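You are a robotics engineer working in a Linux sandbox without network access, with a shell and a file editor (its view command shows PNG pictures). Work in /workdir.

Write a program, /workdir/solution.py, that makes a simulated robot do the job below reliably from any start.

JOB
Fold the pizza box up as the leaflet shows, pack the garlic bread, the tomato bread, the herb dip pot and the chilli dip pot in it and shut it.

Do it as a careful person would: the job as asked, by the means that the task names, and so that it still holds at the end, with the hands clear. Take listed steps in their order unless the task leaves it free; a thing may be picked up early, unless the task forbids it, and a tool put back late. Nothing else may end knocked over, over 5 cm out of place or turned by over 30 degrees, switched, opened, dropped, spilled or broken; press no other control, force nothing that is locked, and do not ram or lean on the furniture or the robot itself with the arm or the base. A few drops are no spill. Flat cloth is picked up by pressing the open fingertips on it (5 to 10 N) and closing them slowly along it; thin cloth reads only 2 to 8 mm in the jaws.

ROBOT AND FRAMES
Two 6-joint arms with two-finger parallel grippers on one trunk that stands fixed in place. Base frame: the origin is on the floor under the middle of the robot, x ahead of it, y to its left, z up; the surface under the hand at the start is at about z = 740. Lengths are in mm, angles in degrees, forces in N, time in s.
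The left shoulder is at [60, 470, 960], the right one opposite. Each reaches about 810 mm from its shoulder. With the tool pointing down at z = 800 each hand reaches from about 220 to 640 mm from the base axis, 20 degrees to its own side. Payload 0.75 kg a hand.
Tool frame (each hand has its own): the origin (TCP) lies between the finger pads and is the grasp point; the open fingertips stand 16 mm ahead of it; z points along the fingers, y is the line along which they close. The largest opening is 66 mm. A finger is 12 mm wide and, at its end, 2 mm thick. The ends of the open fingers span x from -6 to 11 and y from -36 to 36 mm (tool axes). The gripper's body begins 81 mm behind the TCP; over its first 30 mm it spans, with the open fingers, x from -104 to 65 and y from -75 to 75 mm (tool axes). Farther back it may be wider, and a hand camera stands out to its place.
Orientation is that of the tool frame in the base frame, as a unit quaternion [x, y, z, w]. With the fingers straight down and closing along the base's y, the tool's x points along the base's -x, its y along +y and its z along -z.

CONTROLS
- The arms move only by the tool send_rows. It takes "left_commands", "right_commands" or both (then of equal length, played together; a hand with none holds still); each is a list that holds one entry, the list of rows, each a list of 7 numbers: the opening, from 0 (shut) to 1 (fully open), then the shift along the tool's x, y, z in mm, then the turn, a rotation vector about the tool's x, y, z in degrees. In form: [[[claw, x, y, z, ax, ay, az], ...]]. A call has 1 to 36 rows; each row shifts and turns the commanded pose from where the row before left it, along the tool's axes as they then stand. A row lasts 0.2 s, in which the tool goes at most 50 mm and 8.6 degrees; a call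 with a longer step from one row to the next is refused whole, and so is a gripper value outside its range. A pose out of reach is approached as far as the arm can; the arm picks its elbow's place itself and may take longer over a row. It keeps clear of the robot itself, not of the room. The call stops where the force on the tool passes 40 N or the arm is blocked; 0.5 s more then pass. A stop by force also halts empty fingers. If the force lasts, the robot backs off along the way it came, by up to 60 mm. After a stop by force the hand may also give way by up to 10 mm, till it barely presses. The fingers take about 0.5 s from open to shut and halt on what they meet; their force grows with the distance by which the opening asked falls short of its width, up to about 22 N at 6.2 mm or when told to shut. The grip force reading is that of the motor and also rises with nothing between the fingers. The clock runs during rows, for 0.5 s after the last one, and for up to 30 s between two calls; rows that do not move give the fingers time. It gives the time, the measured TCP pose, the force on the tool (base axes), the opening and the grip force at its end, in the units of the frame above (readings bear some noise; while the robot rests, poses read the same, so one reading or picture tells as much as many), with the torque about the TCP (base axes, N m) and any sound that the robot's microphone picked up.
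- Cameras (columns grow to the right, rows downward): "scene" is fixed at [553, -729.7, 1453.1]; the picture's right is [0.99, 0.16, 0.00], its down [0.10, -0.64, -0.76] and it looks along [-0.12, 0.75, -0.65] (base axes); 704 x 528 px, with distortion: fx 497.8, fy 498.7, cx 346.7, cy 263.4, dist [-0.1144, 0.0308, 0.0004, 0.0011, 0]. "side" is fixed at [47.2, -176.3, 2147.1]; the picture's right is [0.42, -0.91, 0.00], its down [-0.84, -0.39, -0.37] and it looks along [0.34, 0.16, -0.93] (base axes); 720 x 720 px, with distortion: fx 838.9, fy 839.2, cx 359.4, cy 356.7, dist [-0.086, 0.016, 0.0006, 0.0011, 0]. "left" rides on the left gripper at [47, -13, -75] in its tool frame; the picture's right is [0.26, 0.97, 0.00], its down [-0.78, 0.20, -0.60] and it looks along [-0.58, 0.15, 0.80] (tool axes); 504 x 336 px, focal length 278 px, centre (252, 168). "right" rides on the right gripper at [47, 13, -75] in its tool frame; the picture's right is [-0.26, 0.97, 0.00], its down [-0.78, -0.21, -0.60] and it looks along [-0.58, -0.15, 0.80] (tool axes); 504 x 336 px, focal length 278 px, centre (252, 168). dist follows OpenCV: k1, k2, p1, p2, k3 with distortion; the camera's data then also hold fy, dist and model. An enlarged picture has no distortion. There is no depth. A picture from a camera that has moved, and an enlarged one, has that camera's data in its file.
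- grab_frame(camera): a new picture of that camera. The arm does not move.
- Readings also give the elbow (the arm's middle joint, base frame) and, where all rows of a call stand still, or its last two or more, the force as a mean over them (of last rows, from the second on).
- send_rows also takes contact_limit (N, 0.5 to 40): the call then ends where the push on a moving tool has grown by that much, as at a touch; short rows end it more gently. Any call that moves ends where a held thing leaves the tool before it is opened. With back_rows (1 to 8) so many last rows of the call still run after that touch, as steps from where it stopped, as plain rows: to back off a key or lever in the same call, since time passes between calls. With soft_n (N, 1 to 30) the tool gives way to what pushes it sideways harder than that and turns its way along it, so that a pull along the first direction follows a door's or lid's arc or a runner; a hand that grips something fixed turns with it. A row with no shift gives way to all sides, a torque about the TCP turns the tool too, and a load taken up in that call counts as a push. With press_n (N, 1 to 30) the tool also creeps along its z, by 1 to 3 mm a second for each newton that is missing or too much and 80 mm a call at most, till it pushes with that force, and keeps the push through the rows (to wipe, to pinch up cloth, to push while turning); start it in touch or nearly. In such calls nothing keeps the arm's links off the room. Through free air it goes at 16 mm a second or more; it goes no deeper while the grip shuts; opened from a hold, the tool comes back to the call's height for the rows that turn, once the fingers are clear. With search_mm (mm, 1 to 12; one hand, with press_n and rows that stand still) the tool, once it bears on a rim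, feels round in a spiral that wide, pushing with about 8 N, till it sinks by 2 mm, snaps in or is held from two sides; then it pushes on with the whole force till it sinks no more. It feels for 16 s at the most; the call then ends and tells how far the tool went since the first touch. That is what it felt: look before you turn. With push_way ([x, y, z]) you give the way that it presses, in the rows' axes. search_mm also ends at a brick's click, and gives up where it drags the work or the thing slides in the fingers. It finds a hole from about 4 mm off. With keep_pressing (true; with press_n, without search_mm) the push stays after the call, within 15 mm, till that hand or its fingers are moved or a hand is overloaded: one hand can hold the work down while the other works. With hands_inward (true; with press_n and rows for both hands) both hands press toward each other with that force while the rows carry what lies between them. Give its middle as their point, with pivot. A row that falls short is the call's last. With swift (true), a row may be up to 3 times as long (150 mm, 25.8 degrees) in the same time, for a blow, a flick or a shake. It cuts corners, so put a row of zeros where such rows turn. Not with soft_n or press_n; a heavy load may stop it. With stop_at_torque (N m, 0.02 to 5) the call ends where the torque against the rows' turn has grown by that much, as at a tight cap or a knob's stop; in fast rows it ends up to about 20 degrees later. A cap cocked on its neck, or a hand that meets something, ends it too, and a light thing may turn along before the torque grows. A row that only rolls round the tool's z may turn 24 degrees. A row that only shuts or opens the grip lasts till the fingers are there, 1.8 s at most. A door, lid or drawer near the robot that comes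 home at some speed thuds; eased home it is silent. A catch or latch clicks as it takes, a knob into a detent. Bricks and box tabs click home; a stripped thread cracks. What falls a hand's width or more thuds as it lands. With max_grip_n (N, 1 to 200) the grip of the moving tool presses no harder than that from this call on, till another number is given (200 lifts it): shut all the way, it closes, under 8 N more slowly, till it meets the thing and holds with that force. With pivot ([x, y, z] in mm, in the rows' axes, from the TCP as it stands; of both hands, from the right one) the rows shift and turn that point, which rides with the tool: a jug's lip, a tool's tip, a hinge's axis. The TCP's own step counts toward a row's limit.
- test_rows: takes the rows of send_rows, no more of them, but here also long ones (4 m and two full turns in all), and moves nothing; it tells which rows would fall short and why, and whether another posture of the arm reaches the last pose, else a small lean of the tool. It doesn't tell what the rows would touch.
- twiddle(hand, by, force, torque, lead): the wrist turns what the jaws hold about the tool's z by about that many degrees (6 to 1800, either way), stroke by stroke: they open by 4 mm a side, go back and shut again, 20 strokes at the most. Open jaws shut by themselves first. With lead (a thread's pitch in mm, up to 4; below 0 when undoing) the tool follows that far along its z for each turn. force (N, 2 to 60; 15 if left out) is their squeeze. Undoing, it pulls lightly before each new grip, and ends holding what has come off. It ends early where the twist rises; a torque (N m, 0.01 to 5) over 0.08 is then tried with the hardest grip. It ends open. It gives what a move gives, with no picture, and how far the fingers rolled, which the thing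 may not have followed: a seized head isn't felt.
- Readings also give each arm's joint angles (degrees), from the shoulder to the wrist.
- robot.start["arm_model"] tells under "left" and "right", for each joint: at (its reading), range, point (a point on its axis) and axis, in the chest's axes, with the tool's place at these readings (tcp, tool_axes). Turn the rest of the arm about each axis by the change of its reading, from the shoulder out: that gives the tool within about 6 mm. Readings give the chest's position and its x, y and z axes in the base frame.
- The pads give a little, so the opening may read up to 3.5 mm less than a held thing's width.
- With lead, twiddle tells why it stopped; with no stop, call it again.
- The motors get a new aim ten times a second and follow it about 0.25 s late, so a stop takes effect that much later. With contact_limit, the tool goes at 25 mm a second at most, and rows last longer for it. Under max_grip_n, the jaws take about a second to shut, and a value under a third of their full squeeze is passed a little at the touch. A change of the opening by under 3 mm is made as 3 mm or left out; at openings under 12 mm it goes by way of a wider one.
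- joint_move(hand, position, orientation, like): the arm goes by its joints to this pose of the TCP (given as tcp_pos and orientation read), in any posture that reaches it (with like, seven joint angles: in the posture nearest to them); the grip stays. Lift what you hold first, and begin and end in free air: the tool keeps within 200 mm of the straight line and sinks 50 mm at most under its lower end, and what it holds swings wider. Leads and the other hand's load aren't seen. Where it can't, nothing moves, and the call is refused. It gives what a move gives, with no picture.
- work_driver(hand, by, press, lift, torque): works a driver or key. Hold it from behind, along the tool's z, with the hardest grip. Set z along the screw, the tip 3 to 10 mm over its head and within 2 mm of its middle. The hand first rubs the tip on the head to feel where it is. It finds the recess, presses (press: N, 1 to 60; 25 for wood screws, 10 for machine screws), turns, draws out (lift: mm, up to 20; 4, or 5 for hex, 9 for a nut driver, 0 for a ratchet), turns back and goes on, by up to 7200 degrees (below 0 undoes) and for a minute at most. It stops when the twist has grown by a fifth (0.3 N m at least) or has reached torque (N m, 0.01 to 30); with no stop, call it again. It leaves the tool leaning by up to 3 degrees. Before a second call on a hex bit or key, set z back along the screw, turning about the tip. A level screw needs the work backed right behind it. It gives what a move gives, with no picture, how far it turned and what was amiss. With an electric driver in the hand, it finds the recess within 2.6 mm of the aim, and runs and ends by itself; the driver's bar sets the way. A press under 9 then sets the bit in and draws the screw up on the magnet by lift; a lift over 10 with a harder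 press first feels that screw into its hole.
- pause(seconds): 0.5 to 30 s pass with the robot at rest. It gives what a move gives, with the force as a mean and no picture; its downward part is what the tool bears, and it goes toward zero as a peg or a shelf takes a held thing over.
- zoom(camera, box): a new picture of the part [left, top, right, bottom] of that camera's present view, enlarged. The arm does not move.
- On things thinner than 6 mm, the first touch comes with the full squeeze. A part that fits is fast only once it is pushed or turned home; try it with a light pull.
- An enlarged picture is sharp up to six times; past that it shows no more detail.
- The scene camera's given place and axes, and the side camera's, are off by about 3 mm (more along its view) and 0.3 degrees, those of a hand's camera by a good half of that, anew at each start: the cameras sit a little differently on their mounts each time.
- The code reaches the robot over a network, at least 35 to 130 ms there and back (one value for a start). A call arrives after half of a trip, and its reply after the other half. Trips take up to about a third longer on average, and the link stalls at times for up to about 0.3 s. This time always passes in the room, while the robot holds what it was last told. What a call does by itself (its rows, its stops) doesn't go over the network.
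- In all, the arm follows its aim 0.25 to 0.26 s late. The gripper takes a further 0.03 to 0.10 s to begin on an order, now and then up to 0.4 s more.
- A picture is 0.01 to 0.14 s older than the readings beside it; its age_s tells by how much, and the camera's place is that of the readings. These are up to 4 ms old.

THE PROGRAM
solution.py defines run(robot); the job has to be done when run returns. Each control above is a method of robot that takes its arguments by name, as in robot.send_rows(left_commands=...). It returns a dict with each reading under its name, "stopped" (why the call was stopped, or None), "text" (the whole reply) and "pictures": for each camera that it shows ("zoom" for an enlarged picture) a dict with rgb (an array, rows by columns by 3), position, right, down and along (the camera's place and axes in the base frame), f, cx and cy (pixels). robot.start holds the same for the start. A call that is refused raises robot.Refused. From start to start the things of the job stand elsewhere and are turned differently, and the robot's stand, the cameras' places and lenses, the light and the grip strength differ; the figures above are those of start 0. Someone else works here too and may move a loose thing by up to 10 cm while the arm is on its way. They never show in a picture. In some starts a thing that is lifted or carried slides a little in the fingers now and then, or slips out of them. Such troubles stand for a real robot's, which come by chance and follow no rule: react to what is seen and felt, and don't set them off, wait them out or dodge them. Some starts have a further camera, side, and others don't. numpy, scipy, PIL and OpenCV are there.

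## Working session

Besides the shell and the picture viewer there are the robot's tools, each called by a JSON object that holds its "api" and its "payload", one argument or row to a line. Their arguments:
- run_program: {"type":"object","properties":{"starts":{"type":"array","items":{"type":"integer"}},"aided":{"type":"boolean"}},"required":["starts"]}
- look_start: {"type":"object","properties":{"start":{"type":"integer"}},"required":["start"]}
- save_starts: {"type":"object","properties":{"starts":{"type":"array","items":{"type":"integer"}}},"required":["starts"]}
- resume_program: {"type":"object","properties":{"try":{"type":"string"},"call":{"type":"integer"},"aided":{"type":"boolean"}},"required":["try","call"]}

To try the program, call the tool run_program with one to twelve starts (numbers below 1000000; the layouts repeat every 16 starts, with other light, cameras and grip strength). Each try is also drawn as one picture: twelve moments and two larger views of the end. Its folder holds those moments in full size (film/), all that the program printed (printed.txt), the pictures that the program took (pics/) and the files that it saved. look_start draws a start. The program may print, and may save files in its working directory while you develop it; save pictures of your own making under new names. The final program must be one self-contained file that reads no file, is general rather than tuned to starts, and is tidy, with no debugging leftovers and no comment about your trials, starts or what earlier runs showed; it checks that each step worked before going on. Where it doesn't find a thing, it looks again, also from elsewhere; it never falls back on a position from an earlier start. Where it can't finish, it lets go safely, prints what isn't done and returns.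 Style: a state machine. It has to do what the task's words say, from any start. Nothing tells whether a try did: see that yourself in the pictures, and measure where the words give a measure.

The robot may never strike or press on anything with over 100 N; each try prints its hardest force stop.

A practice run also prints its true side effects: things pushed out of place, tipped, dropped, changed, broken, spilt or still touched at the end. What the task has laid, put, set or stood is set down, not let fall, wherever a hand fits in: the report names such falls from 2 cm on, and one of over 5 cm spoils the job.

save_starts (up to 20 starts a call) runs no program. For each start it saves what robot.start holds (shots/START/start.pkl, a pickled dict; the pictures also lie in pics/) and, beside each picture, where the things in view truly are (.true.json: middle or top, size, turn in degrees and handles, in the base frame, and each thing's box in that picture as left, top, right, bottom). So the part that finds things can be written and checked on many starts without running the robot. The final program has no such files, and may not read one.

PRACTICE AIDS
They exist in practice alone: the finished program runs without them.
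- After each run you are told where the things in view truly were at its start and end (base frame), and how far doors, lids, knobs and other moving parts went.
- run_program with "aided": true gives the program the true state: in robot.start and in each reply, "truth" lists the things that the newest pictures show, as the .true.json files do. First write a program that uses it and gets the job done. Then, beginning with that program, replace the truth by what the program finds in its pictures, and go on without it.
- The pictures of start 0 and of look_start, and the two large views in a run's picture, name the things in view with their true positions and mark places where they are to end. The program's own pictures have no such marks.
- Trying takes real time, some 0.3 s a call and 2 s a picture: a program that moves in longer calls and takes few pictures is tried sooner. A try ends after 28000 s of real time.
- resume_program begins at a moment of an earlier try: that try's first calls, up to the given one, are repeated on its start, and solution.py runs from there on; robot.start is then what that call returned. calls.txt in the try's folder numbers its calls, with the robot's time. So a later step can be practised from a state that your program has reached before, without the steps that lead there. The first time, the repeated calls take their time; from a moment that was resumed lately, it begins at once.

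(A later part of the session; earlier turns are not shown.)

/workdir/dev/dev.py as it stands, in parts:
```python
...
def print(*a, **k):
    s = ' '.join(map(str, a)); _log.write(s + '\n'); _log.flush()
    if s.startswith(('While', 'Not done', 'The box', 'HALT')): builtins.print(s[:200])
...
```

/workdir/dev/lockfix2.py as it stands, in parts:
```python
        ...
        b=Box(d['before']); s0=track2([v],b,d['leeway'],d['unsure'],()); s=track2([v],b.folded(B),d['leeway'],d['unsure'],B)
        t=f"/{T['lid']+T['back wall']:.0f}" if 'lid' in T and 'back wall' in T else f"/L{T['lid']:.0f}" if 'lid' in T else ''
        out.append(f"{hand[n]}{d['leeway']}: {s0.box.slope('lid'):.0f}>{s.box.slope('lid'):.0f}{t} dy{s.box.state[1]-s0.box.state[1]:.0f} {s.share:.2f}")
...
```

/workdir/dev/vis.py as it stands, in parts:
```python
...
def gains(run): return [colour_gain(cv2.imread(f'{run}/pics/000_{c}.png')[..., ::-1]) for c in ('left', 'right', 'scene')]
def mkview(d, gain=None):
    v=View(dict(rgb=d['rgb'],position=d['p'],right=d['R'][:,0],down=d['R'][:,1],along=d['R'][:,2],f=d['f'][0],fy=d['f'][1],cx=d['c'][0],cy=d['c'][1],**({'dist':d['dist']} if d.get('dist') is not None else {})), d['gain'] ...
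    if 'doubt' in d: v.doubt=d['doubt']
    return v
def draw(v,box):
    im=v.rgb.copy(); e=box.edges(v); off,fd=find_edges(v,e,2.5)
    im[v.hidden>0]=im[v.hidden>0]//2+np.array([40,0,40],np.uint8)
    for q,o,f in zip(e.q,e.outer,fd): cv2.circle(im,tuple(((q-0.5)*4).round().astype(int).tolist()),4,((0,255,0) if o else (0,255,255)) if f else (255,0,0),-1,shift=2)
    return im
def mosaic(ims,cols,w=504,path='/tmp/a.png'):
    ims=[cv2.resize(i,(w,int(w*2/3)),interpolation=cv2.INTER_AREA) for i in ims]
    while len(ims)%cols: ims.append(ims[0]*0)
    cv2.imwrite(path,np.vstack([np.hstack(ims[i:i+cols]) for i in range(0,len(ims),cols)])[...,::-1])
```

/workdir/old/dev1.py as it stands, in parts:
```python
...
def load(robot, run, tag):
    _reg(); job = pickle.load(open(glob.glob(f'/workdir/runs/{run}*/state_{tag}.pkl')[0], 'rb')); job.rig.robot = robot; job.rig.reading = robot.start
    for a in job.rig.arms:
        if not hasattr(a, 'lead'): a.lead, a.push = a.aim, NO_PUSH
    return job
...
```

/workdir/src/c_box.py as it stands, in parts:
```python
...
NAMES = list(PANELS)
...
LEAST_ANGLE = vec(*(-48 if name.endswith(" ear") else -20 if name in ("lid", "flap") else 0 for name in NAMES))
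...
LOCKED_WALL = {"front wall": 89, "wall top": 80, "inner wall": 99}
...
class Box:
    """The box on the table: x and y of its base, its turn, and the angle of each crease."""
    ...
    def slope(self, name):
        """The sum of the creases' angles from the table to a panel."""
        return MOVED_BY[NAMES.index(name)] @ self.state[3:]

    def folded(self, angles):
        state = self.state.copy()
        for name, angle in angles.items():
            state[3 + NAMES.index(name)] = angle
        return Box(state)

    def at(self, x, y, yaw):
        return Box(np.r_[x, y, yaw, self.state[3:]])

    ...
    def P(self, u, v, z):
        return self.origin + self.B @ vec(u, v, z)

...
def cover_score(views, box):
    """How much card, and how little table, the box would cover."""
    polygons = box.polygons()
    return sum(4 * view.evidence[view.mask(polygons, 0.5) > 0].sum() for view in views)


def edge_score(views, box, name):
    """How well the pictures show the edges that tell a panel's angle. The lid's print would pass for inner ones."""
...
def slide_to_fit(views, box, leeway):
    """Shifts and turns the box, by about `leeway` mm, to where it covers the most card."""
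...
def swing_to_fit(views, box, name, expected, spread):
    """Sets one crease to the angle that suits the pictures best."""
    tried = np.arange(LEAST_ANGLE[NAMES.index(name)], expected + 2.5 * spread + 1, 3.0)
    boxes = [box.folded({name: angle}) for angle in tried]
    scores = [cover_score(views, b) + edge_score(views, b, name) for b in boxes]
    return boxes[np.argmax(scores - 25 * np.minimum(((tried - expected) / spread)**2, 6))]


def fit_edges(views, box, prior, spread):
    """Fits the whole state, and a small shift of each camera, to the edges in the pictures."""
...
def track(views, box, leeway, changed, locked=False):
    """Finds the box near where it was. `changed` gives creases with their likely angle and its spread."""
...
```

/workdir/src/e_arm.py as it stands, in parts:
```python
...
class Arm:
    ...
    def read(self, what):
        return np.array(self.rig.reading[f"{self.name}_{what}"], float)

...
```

```bash
cd /workdir && sed -n 140,359p src/f_work.py && ls runs | tail -30 && grep -n -A25 '== check' runs/142_start5042/log.txt | cut -c1-260 | head -60
```

```text
            if lack < 1:
                break
        lack, top, stops = best
        DEBUG(*(["   swing", arm.name, "lacks", lack] if lack > 4 else []))
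        if lack > 17:
            raise Trouble(f"the {arm.name} arm has no free way to {np.round(goal.p)}")
        path = arm.line([At(top, push=NO_PUSH)])
        for a, b in zip([path[-1][0], *stops[1:]], stops[1:]):
            path += arm.sweep(a, b, gap)
        arm.trim = np.zeros(6)
        self.rig.play({arm: path + arm.line([At(goal.p)], start=path[-1])})

    @staticmethod
    def above(arm, p, R, height, like):
        """A place that the arm can reach at that height, over p if it can, and its joints there."""
        p = vec(p[0], p[1], max(p[2], TABLE + height))
        for back in range(0, 61, 12):
            place = p + back * unit((arm.shoulder - p) * [1, 1, 0])
            q = arm.solve(place, R, like)
            if q is not None and (q[2] > 0.35 or like is not None):
                return place, q
        return None

    @staticmethod
    def home_joints(arm):
        return arm.solve(vec(310, 440 * arm.side, TABLE + 260), axes(X))

    def is_parked(self, arm):
        return np.abs(arm.aim - self.home_joints(arm)).max() < 0.05

    def park(self, arm):
        if not self.is_parked(arm):
            self.swing(arm, At(*arm.pose_at(self.home_joints(arm)), OPEN), 130)

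    def arrange(self, moves, inset, hold=None):
        """Moves the box, if need be, to where the moves can be made, `inset` from the table's edge or more."""
        def rate(box):
            choices = [self.choose(self.hold_move(hold), box, None)] if hold else []
            for move in moves:
                if not any(choice is NO_CHOICE for choice in choices):
                    beside = hold and move.arm.name != HOLDS[hold].hand
                    choices.append(self.choose(move, as_held(box, hold), choices[0].balls if beside else None))
            spare = np.clip(self.room.clearance(box.surface()), 0, 40)
            return (min(spare / 2, *(min(c.room, c.score / 2 + 2) for c in choices)),
                    math.sqrt(spare) + sum(math.sqrt(14 * np.clip(c.room, 0, 14)) - 0.3 * (c.room - c.score) for c in choices))

        nearest = self.room.edge + inset
        for attempt in range(3):
            here = self.box
            room, score = rate(here) if here.origin[0] > nearest - 6 and abs(here.yaw) < 7 else (-1, -np.inf)
            if room > (5 if attempt == 0 else 2):
                return
            places = [here.at(x, y, 0) for x in max(nearest + 4, 375) + vec(0, 12, 25, 45) for y in range(50, 250, 15)]
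            rated = [(rate(box)[1] - 0.02 * np.linalg.norm(box.origin - here.origin), box)
                     for box in places if self.can_slide(box)]
            gain, goal = max(rated + [(score + 3, here)], key=lambda pair: pair[0])
            if gain == -np.inf:
                raise NoRoom("there is no place for the box that suits the next move")
            if goal is here:
                return
            self.slide_box(goal)

    def can_slide(self, goal):
        """Whether the box, on its way there, keeps clear of what else is on the table."""
        rooms = [self.room.clearance(Box(self.box.state + t * (goal.state - self.box.state)).surface())
                 for t in (0, 0.33, 0.67, 1)]
        return min(rooms[1:3]) > min(rooms[0] - 2, 5) and rooms[3] > 8

    def slide_box(self, goal):
        """Takes the locked box along by its front wall. Before that it is dragged, by both hands if it has to turn."""
        DEBUG("slide", self.box.state[:3], "to", goal.state[:3])
        spots = {self.left: vec(0, 93, 27) if self.locked else vec(0, 30, CARD)}
        if not self.locked and abs(self.box.yaw - goal.yaw) > 4:
            spots[self.right] = vec(0, -250, CARD)
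        self.release()
        self.park(self.right)
        ways, beyond = {}, Box(goal.state + (0 if self.locked else SLIP) * (goal.state - self.box.state))
        for arm, spot in spots.items():
            def way(R, box):
                return [b.place([At(spot + corner_lift(R), R, 30 if self.locked else 50)])[0] for b in (box, beyond)]

            R = self.hover(Move(arm, across(Y) if self.locked else across(X) + across(Y), way))
            ways[arm] = start, end = way(R, self.box)
            if self.locked:
                arm.move(start)
                self.pinch(arm, "the front wall", DOUBLE_WALL)
            else:
                arm.move(At(start.p + 6 * Z), start._replace(step=3), At(push=-10 * Z))
        rows = 6 + int(max(np.linalg.norm(end.p - start.p) for start, end in ways.values()) / 7)
        self.rig.play({arm: arm.line([At(end.p, end.R, push=arm.push + (2 if self.locked else 5) * unit(end.p - start.p),
                                         rows=rows), At(rows=2)]) for arm, (start, end) in ways.items()})
        self.box = self.box.at(*goal.state[:3])
        if self.locked:
            # A pinch works the inner wall up a little, and a push takes it down again.
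            self.left.move(At(push=-15 * Z, rows=3), At(rows=2))
        for arm, (start, _) in ways.items():
            arm.leave(start.gap)
        self.park(self.right)
        self.inspect(self.left, 25)

    # Looking

    def look(self, arm, leeway=4):
        """Brings the box up to date from a picture of a hand's camera."""
        seen = track([arm.view()], self.box, leeway, self.unsure, self.locked)
        DEBUG_LOOK(self, arm, seen, leeway)
        if seen.count / max(seen.share, 0.01) < 15 and leeway < 10:
            return
        trusted, self.just_found = self.just_found and leeway < 10, False
        if seen.share >= 0.6:
            self.box, self.unsure = seen.box, {}
        elif not trusted:
            raise Trouble("the box does not look as expected")

    def face(self, arm, target, heading, distance=290):
        """Brings a hand's camera to look down at a place in the room, along a level heading if it can."""
        def way(posture, box):
            spin, lean, farther = posture
            R = axes(turn(Z, spin) @ heading, lean * unit((arm.shoulder - target) * [1, 1, 0]))
            sight = R @ unit(vec(-0.5, 0.1 * arm.side, 0.85))
            return [At(target - (distance + farther) * sight + R @ vec(-44, 13 * arm.side, 89), R, OPEN)]

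        move = Move(arm, [(abs(spin) / 5 + lean / 3 + farther / 10, (spin, lean, farther)) for lean in (0, 15, 30)
                          for spin in (0, 25, -25, 50, -50, 90, -90) for farther in (0, 60, 120)], way, 0)
        self.swing(arm, way(self.posture_for(move), self.box)[0])

    def inspect(self, arm, leeway=10, target=None):
        """Looks at the box from its own end of the table."""
        target = target or ((0, 80, 10) if arm is self.left else (0, -240, 10))
        self.face(arm, self.box.P(*target), -arm.side * self.box.V, 290 if arm is self.left else 320)
        self.look(arm, leeway)

    def scene_view(self):
        view = self.rig.view("scene")
        view.doubt = vec(3, 3, 3)
        return view.placed(self.scene.p, self.scene.R)

    def find_box_again(self):
        """Looks for the box with both hands and the scene camera, doubting the creases last worked on."""
        self.park(self.left)
        self.park(self.right)
        views = [self.scene_view()]
        for arm, v in ((self.left, 40), (self.right, -150)):
            self.face(arm, self.box.P(0, v, 0), -arm.side * self.box.V, 400)
            views.append(arm.view())
            self.park(arm)
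        doubted = {name: (angle, max(spread, 15)) for name, (angle, spread) in self.unsure.items()}
        seen = track(views, self.box, 25, doubted, self.locked)
        if seen.share < 0.8:
            doubted = {**{name: (self.box[name], 15) for name in NAMES if self.box[name]}, **doubted}
            seen = max(seen, track(views, search_near(views, seen.box), 20, doubted, self.locked), key=lambda s: s.count)
        DEBUG_LOOK(self, None, seen, 25, views)
        self.box, self.unsure, self.just_found = seen.box, {}, seen.share > 0.8

    # Holding and getting ready

    def pinch(self, arm, what, least=0.8, **options):
        arm.grip(0, max_grip_n=200, **options)
        DEBUG("   pinch", what, arm.width())
        if arm.width() < least:
            raise Trouble(f"the {arm.name} hand has missed {what}")

    def hold_move(self, name):
        hold = HOLDS[name]
        return on_box(getattr(self.rig, hold.hand), hold.options, lambda R: [
            At(hold.spot + corner_lift(R) + up * Z, R, hold.gap) for up in (70, 0)])

    def hold(self, name):
        """Has one hand press a part of the box on the table."""
        self.release()
        move = self.hold_move(name)
        over, down = move.way(self.posture_for(move), self.box)
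        self.swing(move.arm, over)
        self.holding = name
        move.arm.move(At(down.p + 5 * Z), down._replace(step=3), At(push=-HOLDS[name].force * Z))
        if name == "lid":
            self.box, self.unsure["base"] = as_held(self.box, name), (6, 8)

    def release(self):
        if self.holding:
            name, self.holding = self.holding, None
            if name == "lid":
                self.box = self.box.folded({"base": 0})
                self.unsure.pop("base", None)
                self.unsure.update({"back wall": (15, 12), "lid": (-2, 6)})
            getattr(self.rig, HOLDS[name].hand).leave(up=75)

    def hover(self, move, up=60):
        """Chooses a posture, goes over the move's first station and looks. Returns the posture."""
        posture = self.posture_for(move)
        first = move.way(posture, self.box)[0]
        self.swing(move.arm, first._replace(p=first.p + up * Z, gap=OPEN))
        self.look(move.arm, 10 if self.unsure else 4)
        first = move.way(posture, self.box)[0]
        move.arm.move(At(first.p + up * Z, first.R, first.gap))
        return posture

    def prepare(self, move, hold=None, inset=95, also=(), up=60):
        """Gets box and other hand ready for a move, and hovers over its first station."""
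        self.arrange([move, *also], inset, hold)
        held = hold and hold == self.holding and self.other(move.arm).push.any()
        if not held or self.choose(move, self.box, self.other_balls(move.arm)).room < 8:
            self.release()
            self.park(move.arm if hold else self.other(move.arm))
            if hold:
                self.hold(hold)
        return self.hover(move, up)

    def back_off(self):
        """After trouble: lets go of the box and draws both hands clear."""
        for arm in self.rig.arms:
            p, R = arm.aimed()
            if not self.is_parked(arm):
                arm.move(At(gap=min(arm.width() + 16, OPEN), push=NO_PUSH, rows=3), max_grip_n=200)
                clear = self.above(arm, p - 45 * R[:, 2], R, 0, arm.aim)
                if clear:
                    arm.move(At(clear[0]), step=10)
        self.release()


133_start227
133_start228
133_start229
133_start230
133_start231
133_start232
133_start233
134_start232
135_start224
135_start229
135_start233
136_start234
136_start235
136_start236
136_start237
136_start238
136_start239
136_start240
136_start241
136_start242
136_start243
136_start244
136_start245
142_start244
142_start5002
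142_start5009
142_start5042
142_start5049
142_start5089
142_start5098
223:== check @777 t=1678 real=1101
224-  look 781 r 0.55/134 [425.3 120.4   0.7] err  BW 88 lid 75
225-While the last check: the box does not look as expected
226-   at look < inspect < check
227-  look 791 * 0.81/595 [424.1 117.5   0.7] err  BW 94 lid 80
228:== check @791 t=1716 real=1120
229-  look 794 r 0.56/141 [424.9 120.2   0.7] err  BW 88 lid 74
230-While the last check: the box does not look as expected
231-   at look < inspect < check
232-  look 804 * 0.81/577 [423.7 119.2   0.6] err  BW 91 lid 83
233:== check @804 t=1750 real=1138
234-  look 807 r 0.55/138 [425.1 120.3   0.7] err  BW 88 lid 74
235-While the last check: the box does not look as expected
236-   at look < inspect < check
237-  look 817 * 0.95/642 [427.6 119.7   0.7] err  BW 89 lid 89
238:== check @817 t=1786 real=1156
239-  look 820 r 0.94/276 [425.8 120.4   0.6] err  BW 88 lid 89
240-The box is folded, packed and shut.
```

```bash
cd /workdir && cat > dev/chk.py <<'EOF'
import sys,re
exec(open('/workdir/dev/vis.py').read())
def last_looks(run):
    log=open(run+'/log.txt').read(); m=re.search(r'== shut @(\d+)',log)
    if not m: return []
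    n0=int(m.group(1)); hand={int(a):b for a,b in re.findall(r'look (\d+) (.) ',log)}; out=[]
    for f in sorted(glob.glob(run+'/look_*.pkl')):
        n=int(f[-8:-4])
        if n>n0: out.append((n,hand.get(n),pickle.load(open(f,'rb'))))
    return out
EOF
cat > /tmp/t.py <<'EOF'
exec(open('/workdir/dev/chk.py').read())
ims=[]
for run in ['runs/142_start5042','runs/142_start5089']:
  L=last_looks(run)
  for n,h,d in L[-11:]:
    if len(d['views'])>1: continue
    v=mkview(d['views'][0], gains(run)[0 if h=='l' else 1])
    s=track([v],Box(d['before']),d['leeway'],d['unsure'],True)
    print(run,n,h,d['leeway'],d['unsure'],'\n  ',Box(d['before']).state,'\n  ',s.box.state,round(s.share,2),s.count)
    if len(ims)<9: ims.append(draw(v,s.box))
mosaic(ims,3)
print(NAMES)
EOF
python3 /tmp/t.py 2>&1 | cut -c1-220; grep -n 'def press_lid_shut' -A45 src/m_job.py src/g_fold.py | cut -c1-170
```

```text
runs/142_start5042 768 l 10 {'back wall': (89, 3), 'lid': (62, 10)} 
   [419.8 123.   -0.1   0.   90.3  89.9  81.3  83.4  90.1  86.2  89.   80.   99.   89.   62.   95.7 109.   75.8] 
   [424.4 125.    0.3   0.   90.3  89.9  81.4  83.4  90.1  86.2  89.   80.   99.   88.7  64.9  95.7 109.   73.6] 0.97 87
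runs/142_start5042 777 l 20 {'back wall': (87, 4), 'lid': (90, 15), 'flap': (85, 15)} 
   [424.4 125.    0.3   0.   90.3  89.9  81.4  83.4  90.1  86.2  89.   80.   99.   88.7  64.9  95.7 109.   73.6] 
   [423.4 122.4   0.4   0.   92.9  89.5  81.5  83.4  90.1  86.1  89.   80.   99.   90.7  85.6  95.7 109.   90.6] 0.89 185
runs/142_start5042 781 r 15 {'back wall': (np.float64(90.72867508306895), 5), 'lid': (np.float64(85.55802679940008), 12)} 
   [423.4 122.4   0.4   0.   92.9  89.5  81.5  83.4  90.1  86.1  89.   80.   99.   90.7  85.6  95.7 109.   90.6] 
   [425.3 120.4   0.7   0.   91.   89.8  81.5  83.4  90.1  84.2  89.   80.   99.   88.   74.5  95.7 109.   90.6] 0.55 134
runs/142_start5042 794 r 15 {'back wall': (np.float64(93.90338471756016), 5), 'lid': (np.float64(80.20375605448832), 12)} 
   [424.1 117.5   0.7   0.   92.1  90.   81.1  83.1  85.6  83.2  89.   80.   99.   93.9  80.2  95.7 109.   90.6] 
   [424.9 120.2   0.7   0.   91.2  89.2  81.1  83.1  84.8  83.1  89.   80.   99.   88.1  74.1  95.7 109.   90.6] 0.56 141
runs/142_start5042 807 r 15 {'back wall': (np.float64(90.64944015982302), 5), 'lid': (np.float64(83.2755012437883), 12)} 
   [423.7 119.2   0.6   0.   91.8  89.1  80.8  82.9  83.5  81.1  89.   80.   99.   90.6  83.3  95.9 109.   90.5] 
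   [425.1 120.3   0.7   0.   91.   89.2  80.8  82.9  83.8  82.3  89.   80.   99.   88.1  73.9  95.9 109.   90.5] 0.55 138
runs/142_start5042 820 r 15 {'back wall': (np.float64(88.60328904396277), 5), 'lid': (np.float64(88.87653559153526), 12)} 
   [427.6 119.7   0.7   0.   87.1  93.   81.   83.1  80.8  82.4  89.   80.   99.   88.6  88.9  96.5 109.   90.5] 
   [425.8 120.4   0.6   0.   89.9  90.1  80.5  83.1  81.8  83.   89.   80.   99.   88.   89.2  96.5 109.   90.5] 0.94 276
runs/142_start5089 702 l 10 {'back wall': (89, 3), 'lid': (62, 10)} 
   [421.1 125.3  -0.1   0.   90.5  89.9  85.6  84.2  88.8  90.2  89.   80.   99.   89.   62.   96.9 105.   75.3] 
   [425.9 127.4   0.5   0.   90.5  89.9  85.6  84.2  88.8  90.2  89.   80.   99.   90.1  63.6  96.9 105.   72.8] 1.0 76
runs/142_start5089 711 l 20 {'back wall': (87, 4), 'lid': (90, 15), 'flap': (85, 15)} 
   [425.9 127.4   0.5   0.   90.5  89.9  85.6  84.2  88.8  90.2  89.   80.   99.   90.1  63.6  96.9 105.   72.8] 
   [422.4 125.8   1.1   0.   92.8  89.2  86.   83.4  88.8  90.   89.   80.   99.   90.6  85.4  96.8 105.  114.3] 0.86 226
runs/142_start5089 715 r 15 {'back wall': (np.float64(90.60650747388694), 5), 'lid': (np.float64(85.38478902620488), 12)} 
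   [422.4 125.8   1.1   0.   92.8  89.2  86.   83.4  88.8  90.   89.   80.   99.   90.6  85.4  96.8 105.  114.3] 
   [422.9 123.5   1.4   0.   92.4  88.9  86.   83.4  86.   90.   89.   80.   99.  101.9  61.7  96.8 105.  114.3] 0.53 145
runs/142_start5089 728 r 15 {'back wall': (np.float64(87.91913947409186), 5), 'lid': (np.float64(89.10849379674923), 12)} 
   [425.8 124.3   1.4   0.   87.7  92.5  84.1  85.5  83.4  86.2  89.   80.   99.   87.9  89.1  96.6 105.  111.7] 
   [424.3 123.8   1.4   0.   90.4  90.3  84.1  85.5  83.7  84.3  89.   80.   99.   87.7  89.4  96.6 105.  111.7] 0.88 272
['base', 'near wall', 'far wall', 'near front ear', 'far front ear', 'near back ear', 'far back ear', 'front wall', 'wall top', 'inner wall', 'back wall', 'lid', 'near wing', 'far wing', 'flap']
src/g_fold.py:423:    def press_lid_shut(self):
src/g_fold.py-424-        """Shuts the lid. The flap springs against the inner wall and holds it down."""
src/g_fold.py-425-        arm, move = self.left, self.tucking_move()
src/g_fold.py-426-        posture = self.hover(move, 40)
src/g_fold.py-427-        if self.box.slope("lid") < 138:
src/g_fold.py-428-            self.unsure.update({"back wall": (60, 25), "lid": (35, 20), "near wing": (90, 12), "far wing": (90, 12)})
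src/g_fold.py-429-            raise Trouble("the wings have not entered the box")
src/g_fold.py-430-        stations = move.way(posture, self.box)
src/g_fold.py-431-        self.unsure.update({"back wall": (87, 4), "lid": (90, 15), "flap": (85, 15)})
src/g_fold.py-432-        arm.move(*(station._replace(rows=5) for station in stations[:6]), step=5)
src/g_fold.py-433-        DEBUG_TELL(self, "tuck", arm, (0, 60, 60), 110)
src/g_fold.py-434-        arm.move(*(station._replace(rows=4) for station in stations[6:]), At(push=-7 * Z, rows=3), step=5)
src/g_fold.py-435-        self.rig.wait(8)
src/g_fold.py-436-        self.right.move(At(self.right.aimed()[0] + self.box.B @ vec(0, -40, 40), push=NO_PUSH))
src/g_fold.py-437-        arm.move(At(push=NO_PUSH, rows=3), At(arm.aimed()[0] + 120 * Z), step=8)
src/g_fold.py-438-        DEBUG_SNAP(self, "let go")
```

View /tmp/a.png

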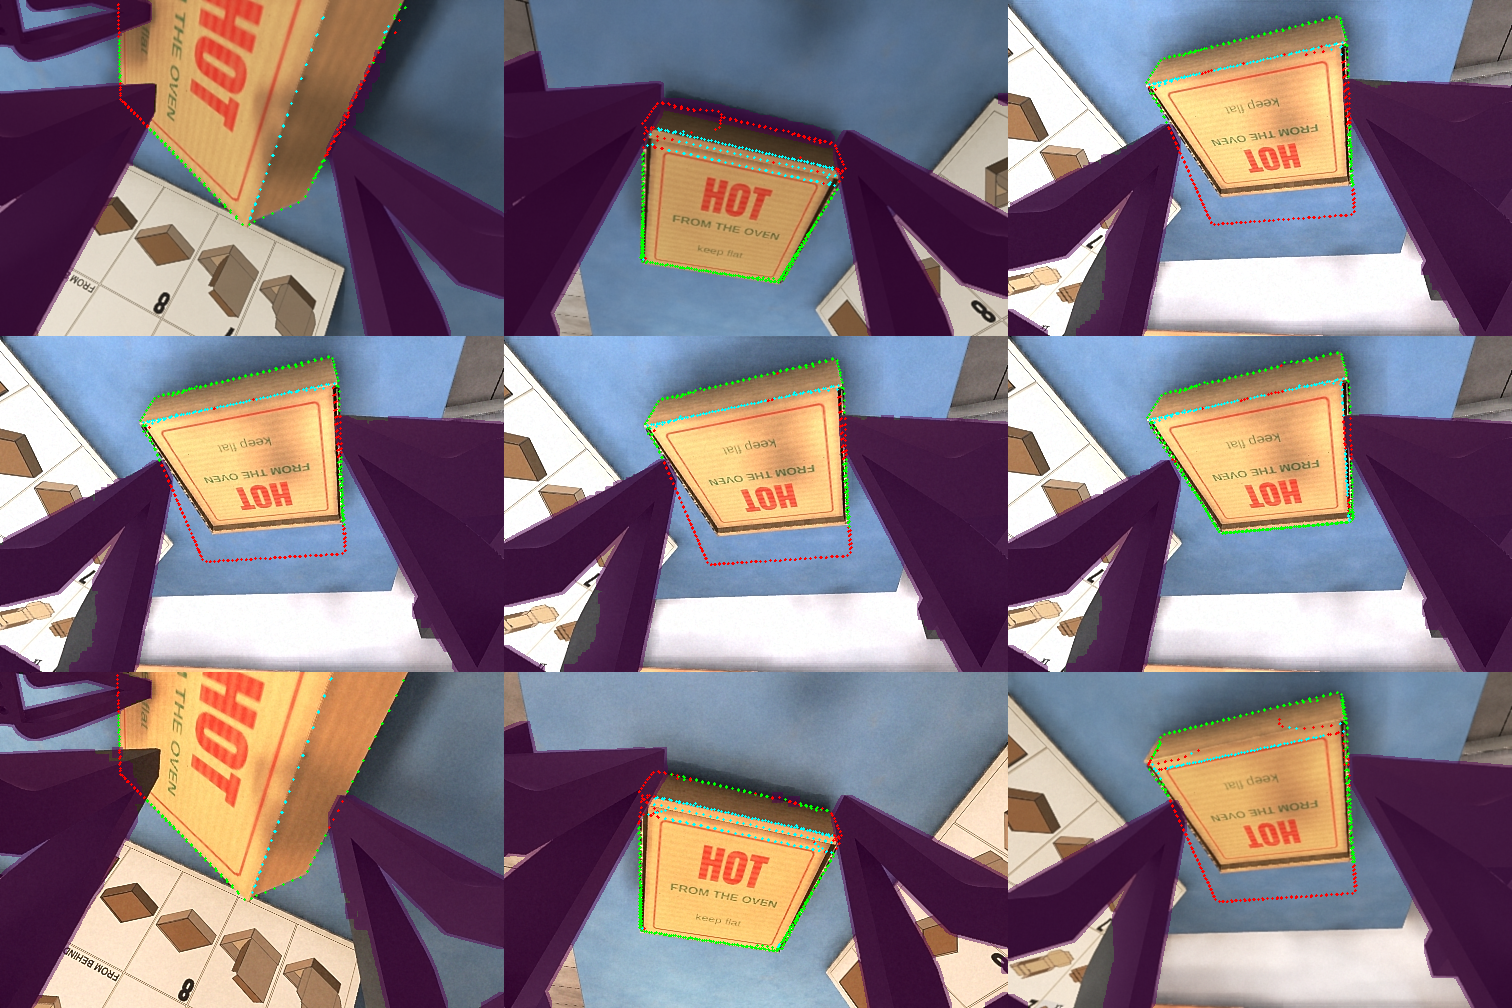

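```bash
cd /workdir && cat > /tmp/t.py <<'EOF'
exec(open('/workdir/dev/chk.py').read())
for run,nn in [('runs/142_start5042',781),('runs/142_start5089',715)]:
  L=last_looks(run)
  for n,h,d in L:
    if n!=nn: continue
    v=mkview(d['views'][0], gains(run)[0 if h=='l' else 1]); views=[v]
    box=Box(d['before']); leeway=15; changed=d['unsure']
    free=[name for name in NAMES if name not in LOCKED_WALL]
    spread = np.r_[leeway, leeway, leeway / 3, [3.0 if box[name] and name in free else 0.01 for name in NAMES]]
    for name, (_, doubt) in changed.items(): spread[3 + NAMES.index(name)] = doubt
    guess=box
    sh=lambda t,b: print(t,b.state[:3],b['back wall'].round(),b['lid'].round(),round(cover_score(views,b)))
    sh('start',box)
    box=slide_to_fit(views,box,leeway); sh('slid',box)
    for _ in range(2):
        box = box.at(*fit_edges(views, box, np.r_[guess.state[:3], box.state[3:]], spread).box.state[:3]); sh('fit',box)
        for name,(angle,doubt) in changed.items():
            if name=='lid':
                for a in range(66,100,3): b=box.folded({'lid':a}); print('     ',a,round(cover_score(views,b)),round(edge_score(views,b,'lid')))
            box=swing_to_fit(views,box,name,angle,doubt); sh(name,box)
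    ev=v.evidence; cv2.imwrite(f'/tmp/e{nn}.png',np.hstack([v.rgb[...,::-1],cv2.cvtColor(np.clip(128+127*cv2.resize(ev,(504,336)),0,255).astype(np.uint8),cv2.COLOR_GRAY2BGR)]))
cv2.imwrite('/tmp/a.png',np.vstack([cv2.imread('/tmp/e781.png'),cv2.imread('/tmp/e715.png')]))
EOF
python3 /tmp/t.py 2>&1 | cut -c1-220; cat src/b_cam.py | sed -n 1,75p
```

```text
start [423.4 122.4   0.4] 91.0 86.0 25408
slid [424.8 118.6  -0.3] 91.0 86.0 25921
fit [425.8 120.6   0.6] 91.0 86.0 25879
back wall [425.8 120.6   0.6] 102.0 86.0 26146
      66 22888 1500
      69 23779 1861
      72 24623 2362
      75 25555 2745
      78 26146 4156
      81 26146 3561
      84 26146 3568
      87 26146 3430
      90 26146 3278
      93 26146 3198
      96 26146 3223
      99 26146 3189
lid [425.8 120.6   0.6] 102.0 82.0 26146
fit [425.9 120.5   0.6] 102.0 82.0 26146
back wall [425.9 120.5   0.6] 102.0 82.0 26146
      66 22888 1495
      69 23911 1855
      72 24623 2354
      75 25555 2741
      78 26146 4155
      81 26146 3560
      84 26146 3566
      87 26146 3429
      90 26146 3277
      93 26146 3213
      96 26146 3222
      99 26146 3188
lid [425.9 120.5   0.6] 102.0 82.0 26146
start [422.4 125.8   1.1] 91.0 85.0 25739
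slid [422.4 122.1   1.8] 91.0 85.0 26139
fit [420.9 123.7   1.2] 91.0 85.0 25891
back wall [420.9 123.7   1.2] 102.0 85.0 26091
      66 22903 1279
      69 23952 1703
      72 24791 2162
      75 25541 2423
      78 26091 3929
      81 26091 3313
      84 26091 3307
      87 26091 3080
      90 26091 2941
      93 26091 2886
      96 26091 2820
      99 26091 2797
lid [420.9 123.7   1.2] 102.0 79.0 26091
fit [422.9 123.5   1.4] 102.0 79.0 26382
back wall [422.9 123.5   1.4] 102.0 79.0 26382
      66 23154 1552
      69 24037 1888
      72 24931 2336
      75 25794 2594
      78 26382 4175
      81 26382 3560
      84 26382 3566
      87 26382 3453
      90 26382 3268
      93 26382 3186
      96 26382 3134
      99 26382 3087
lid [422.9 123.5   1.4] 102.0 85.0 26382
# ------------------------------------------------------------------- cameras

# The logarithms of the blue table's red and blue over its green.
TABLE_CHROMA = vec(-0.235, 0.215)


def colour_gain(rgb):
    """What undoes a camera's colour cast. The table is the bluest large surface in its picture."""
    some = cv2.blur(np.asarray(rgb, np.float32), (5, 5)).reshape(-1, 3) + 1
    some = some[(some.max(1) > 70) & (some.max(1) < 250)]
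    chroma = np.log(some[:, ::2] / some[:, 1:2])
    blueness = chroma[:, 1] - chroma[:, 0]
    table = blueness >= np.percentile(blueness, 96)
    for _ in range(4):
        table = np.abs(blueness - np.median(blueness[table])) < 0.15
    return np.exp(np.insert(TABLE_CHROMA - np.median(chroma[table], 0), 1, 0)).astype(np.float32)


class View:
    """A picture, what its colours tell, and the camera that took it."""

    def __init__(self, picture, gain=1):
        self.rgb = np.asarray(picture["rgb"])
        self.p = np.array(picture["position"], float)
        self.R = np.column_stack([picture["right"], picture["down"], picture["along"]])
        self.f = vec(picture["f"], picture.get("fy", picture["f"]))
        self.c = vec(picture["cx"], picture["cy"])
        self.dist = np.array(picture["dist"], float) if "dist" in picture else None
        self.size = vec(*self.rgb.shape[1::-1])
        self.doubt = vec(1.5, 1.5, 1.5)
        self.smooth = gain * cv2.GaussianBlur(self.rgb.astype(np.float32), (0, 0), 0.7)
        bright = self.smooth.sum(-1)
        self.light = np.log(bright + 40)
        self.warm = self.smooth[..., 0] - self.smooth[..., 2]
        tint = self.warm / (bright + 60)
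        robot = ((self.smooth.max(-1) < 75) & (np.abs(self.warm) < 16)).astype(np.uint8)
        self.hidden = cv2.dilate(cv2.erode(robot, np.ones((5, 5))), np.ones((11, 11)))
        self.card = np.clip((tint - 0.06) / 0.04, 0, 1)
        self.table = np.clip((-tint - 0.05) / 0.04, 0, 1) * (self.smooth[..., 2] > self.smooth[..., 1])
        evidence = (1.25 * self.card - 0.75 * self.table - 0.25) * (1 - self.hidden)
        self.evidence = cv2.resize(evidence.astype(np.float32), None, fx=0.5, fy=0.5, interpolation=cv2.INTER_AREA)

    def placed(self, p, R):
        other = object.__new__(View)
        other.__dict__.update(self.__dict__, p=p, R=R)
        return other

    def moved(self, x, about):
        """The view from a camera that is shifted by x[:3] and turned by x[3:] about a point."""
        R = from_rotvec(x[3:])
        return self.placed(about + R @ (self.p - about) + x[:3], R @ self.R)

    def depth(self, P):
        return (P - self.p) @ self.R[:, 2]

    def project(self, P):
        d = (P - self.p) @ self.R
        a = d[..., :2] / np.maximum(d[..., 2:], 1e-3)
        if self.dist is not None:
            k1, k2, p1, p2, k3 = self.dist
            x, y = np.clip(a[..., 0], -1.5, 1.5), np.clip(a[..., 1], -1.5, 1.5)
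            r = x * x + y * y
            s = 1 + k1 * r + k2 * r * r + k3 * r**3
            a = np.stack([x * s + 2 * p1 * x * y + p2 * (r + 2 * x * x),
                          y * s + p1 * (r + 2 * y * y) + 2 * p2 * x * y], -1)
        return self.c + self.f * a

    def normals(self, P, along, out):
        """Pixels of edge points, and the picture's unit vectors across the edge, to the side `out`."""
        q = self.project(P)
        n = (self.project(P + along) - q)[:, ::-1] * [1, -1]
        n /= np.maximum(np.linalg.norm(n, axis=1), 1e-9)[:, None]
        return q, n * np.where(((self.project(P + out) - q) * n).sum(1) < 0, -1, 1)[:, None]

    def mask(self, polygons, scale=1.0):
```

View /tmp/a.png

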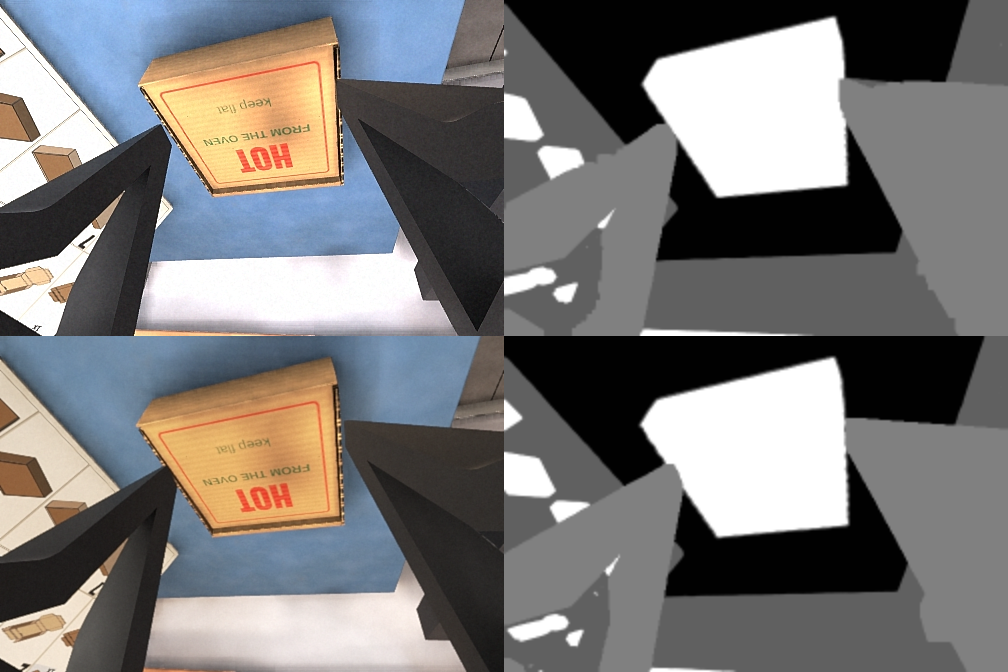

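```bash
cd /workdir && cat > /tmp/t.py <<'EOF'
exec(open('/workdir/dev/chk.py').read())
from multiprocessing import Pool
old_swing=swing_to_fit
MOST={'back wall':90}
def new_swing(views, box, name, expected, spread):
    tried = np.arange(LEAST_ANGLE[NAMES.index(name)], min(expected + 2.5 * spread, MOST.get(name,999)) + 1, 3.0)
    boxes = [box.folded({name: angle}) for angle in tried]
    scores = [cover_score(views, b) + edge_score(views, b, name) for b in boxes]
    return boxes[np.argmax(scores - 25 * np.minimum(((tried - expected) / spread)**2, 6))]
def one(run):
    global swing_to_fit
    out=[]
    for n,h,d in last_looks(run):
        if len(d['views'])>1 or 'back wall' not in d['unsure']: continue
        v=mkview(d['views'][0], gains(run)[0 if h=='l' else 1]); T=d['true']
        b=Box(d['before']).folded(LOCKED_WALL)
        swing_to_fit=old_swing; s0=track([v],b,d['leeway'],d['unsure'],True)
        swing_to_fit=new_swing; s=track([v],b,d['leeway'],d['unsure'],True)
        t=f"/{T['lid']+T['back wall']:.0f}" if 'lid' in T and 'back wall' in T else ''
        if d['leeway']==10 and abs(s0.box.slope('lid')-s.box.slope('lid'))<2: continue
        out.append(f"{h}{d['leeway']}: {s0.box.slope('lid'):.0f}>{s.box.slope('lid'):.0f}{t} {s0.share:.2f}>{s.share:.2f}")
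    return run[5:]+' '+' | '.join(out)
import os; print(os.cpu_count())
runs=[r for p in ('129','131','133','136','142') for r in sorted(glob.glob(f'runs/{p}_start*'))]
with Pool(4) as P:
    for l in P.imap(one,runs): print(l,flush=True)
EOF
OMP_NUM_THREADS=1 OPENBLAS_NUM_THREADS=1 timeout 550 python3 /tmp/t.py 2>&1 | cut -c1-200
```

```text
2
129_start197 
129_start200 l20: 179>179 0.96>0.96 | r15: 178>178 0.97>0.97
129_start201 l20: 179>179 0.98>0.98 | r15: 177>177 0.90>0.90
129_start202 l20: 177>177 0.97>0.97 | r15: 177>177 0.82>0.82
129_start203 l20: 177>177 0.96>0.96 | r15: 178>178 1.00>1.00
129_start204 
129_start205 l20: 176>176 0.92>0.92 | r15: 161>177 0.52>0.90 | r15: 177>177 0.90>0.90
129_start206 l20: 179>179 0.94>0.94 | r15: 178>178 0.91>0.91
129_start207 r15: 3>3 0.98>0.98 | r15: 18>18 0.98>0.98 | l20: 176>176 0.95>0.95 | r15: 176>176 0.87>0.87
129_start208 l20: 178>178 0.98>0.98 | r15: 177>177 0.87>0.87
129_start209 l20: 176>176 0.88>0.88 | r15: 176>176 0.92>0.92
129_start210 l20: 178>178 0.97>0.97 | r15: 176>177 0.93>0.90
131_start211 
131_start212 l20: 176>176 0.88>0.88 | r15: 164>177 0.56>0.90
131_start213 l20: 177>177 0.81>0.81 | r15: 177>177 0.92>0.91
131_start214 l20: 178>178 0.95>0.95 | r15: 179>179 0.85>0.94
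131_start215 l20: 178>178 0.99>0.99 | r15: 177>177 0.92>0.90
131_start216 l20: 180>180 0.94>0.94 | r15: 178>178 0.98>0.98
131_start217 l20: 178>178 0.99>0.99 | r15: 177>177 0.83>0.88
131_start218 l20: 178>178 0.98>0.98 | r15: 177>177 0.86>0.86
131_start219 l20: 177>177 0.92>0.92 | r15: 178>178 0.99>0.99
131_start220 l20: 177>177 0.97>0.97 | r15: 178>178 0.96>0.96
131_start221 l20: 178>178 0.98>0.98 | r15: 176>177 0.94>0.92
131_start222 l20: 178>178 0.99>0.99 | r15: 176>177 0.93>0.91
133_start211 l20: 178>178 0.98>0.98 | r15: 178>178 0.92>0.92
133_start223 l20: 178>178 0.98>0.98 | r15: 176>176 0.95>0.93
133_start224 l20: 176>176 0.85>0.85 | r15: 164>176 0.53>0.91 | r15: 184>176 0.79>0.90
133_start225 l20: 178>178 0.98>0.98 | r15: 176>177 0.88>0.91
133_start226 l20: 178>178 0.99>0.99 | r15: 176>176 0.90>0.90
133_start227 l20: 180>180 0.71>0.71 | r15: 177>177 0.91>0.91
133_start228 l20: 179>179 0.97>0.97 | r15: 177>177 0.89>0.91
133_start229 l20: 179>179 0.95>0.95 | r15: 179>179 0.81>0.81
133_start230 l20: 177>177 0.92>0.92 | r15: 178>177 0.96>0.94
133_start231 l20: 177>177 0.97>0.97 | r15: 176>177 0.91>0.89
133_start232 l20: 178>178 0.92>0.92 | r15: 178>178 0.99>0.99
133_start233 l20: 179>179 0.99>0.99 | r15: 178>178 0.92>0.92
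136_start234 l20: 176>176 0.98>0.98 | r15: 176>176 0.88>0.88
136_start235 l20: 177>177 0.99>0.99 | r15: 177>177 0.85>0.85
136_start236 l20: 180>180 0.95>0.95 | r15: 178>178 0.96>0.96
136_start237 l20: 176>176 0.89>0.89 | r15: 171>176 0.55>0.89 | r15: 177>177 0.91>0.87
136_start238 l20: 176>176 0.99>0.99 | r15: 177>176 0.88>0.87
136_start239 l20: 179>179 0.99>0.99 | r15: 177>177 0.90>0.88
136_start240 l20: 177>177 0.98>0.98 | r15: 178>178 0.93>0.93
136_start241 l20: 178>178 0.99>0.99 | r15: 177>177 0.90>0.90
136_start242 l20: 176>176 0.99>0.99 | r15: 176>176 0.87>0.87
136_start243 l20: 178>178 0.98>0.98 | r15: 178>178 0.97>0.97
136_start244 
136_start245 l20: 177>177 0.93>0.93 | r15: 179>178 0.97>0.98
142_start244 l20: 176>176 0.85>0.85 | r15: 178>178 0.93>0.93
142_start5002 l20: 179>179 0.98>0.98 | r15: 177>177 0.84>0.84
142_start5009 l20: 178>178 0.98>0.98 | r15: 177>177 0.84>0.86
142_start5042 l20: 176>176 0.89>0.89 | r15: 163>177 0.55>0.93 | r15: 162>177 0.56>0.94 | r15: 162>177 0.55>0.94 | r15: 177>177 0.94>0.94
142_start5049 l20: 178>178 0.98>0.98 | r15: 177>177 0.88>0.89
142_start5089 l20: 176>176 0.86>0.86 | r15: 164>176 0.53>0.90 | r15: 177>177 0.88>0.86
142_start5098 l20: 176>176 0.84>0.84 | r15: 174>177 0.59>0.88 | r15: 177>177 0.93>0.93
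```

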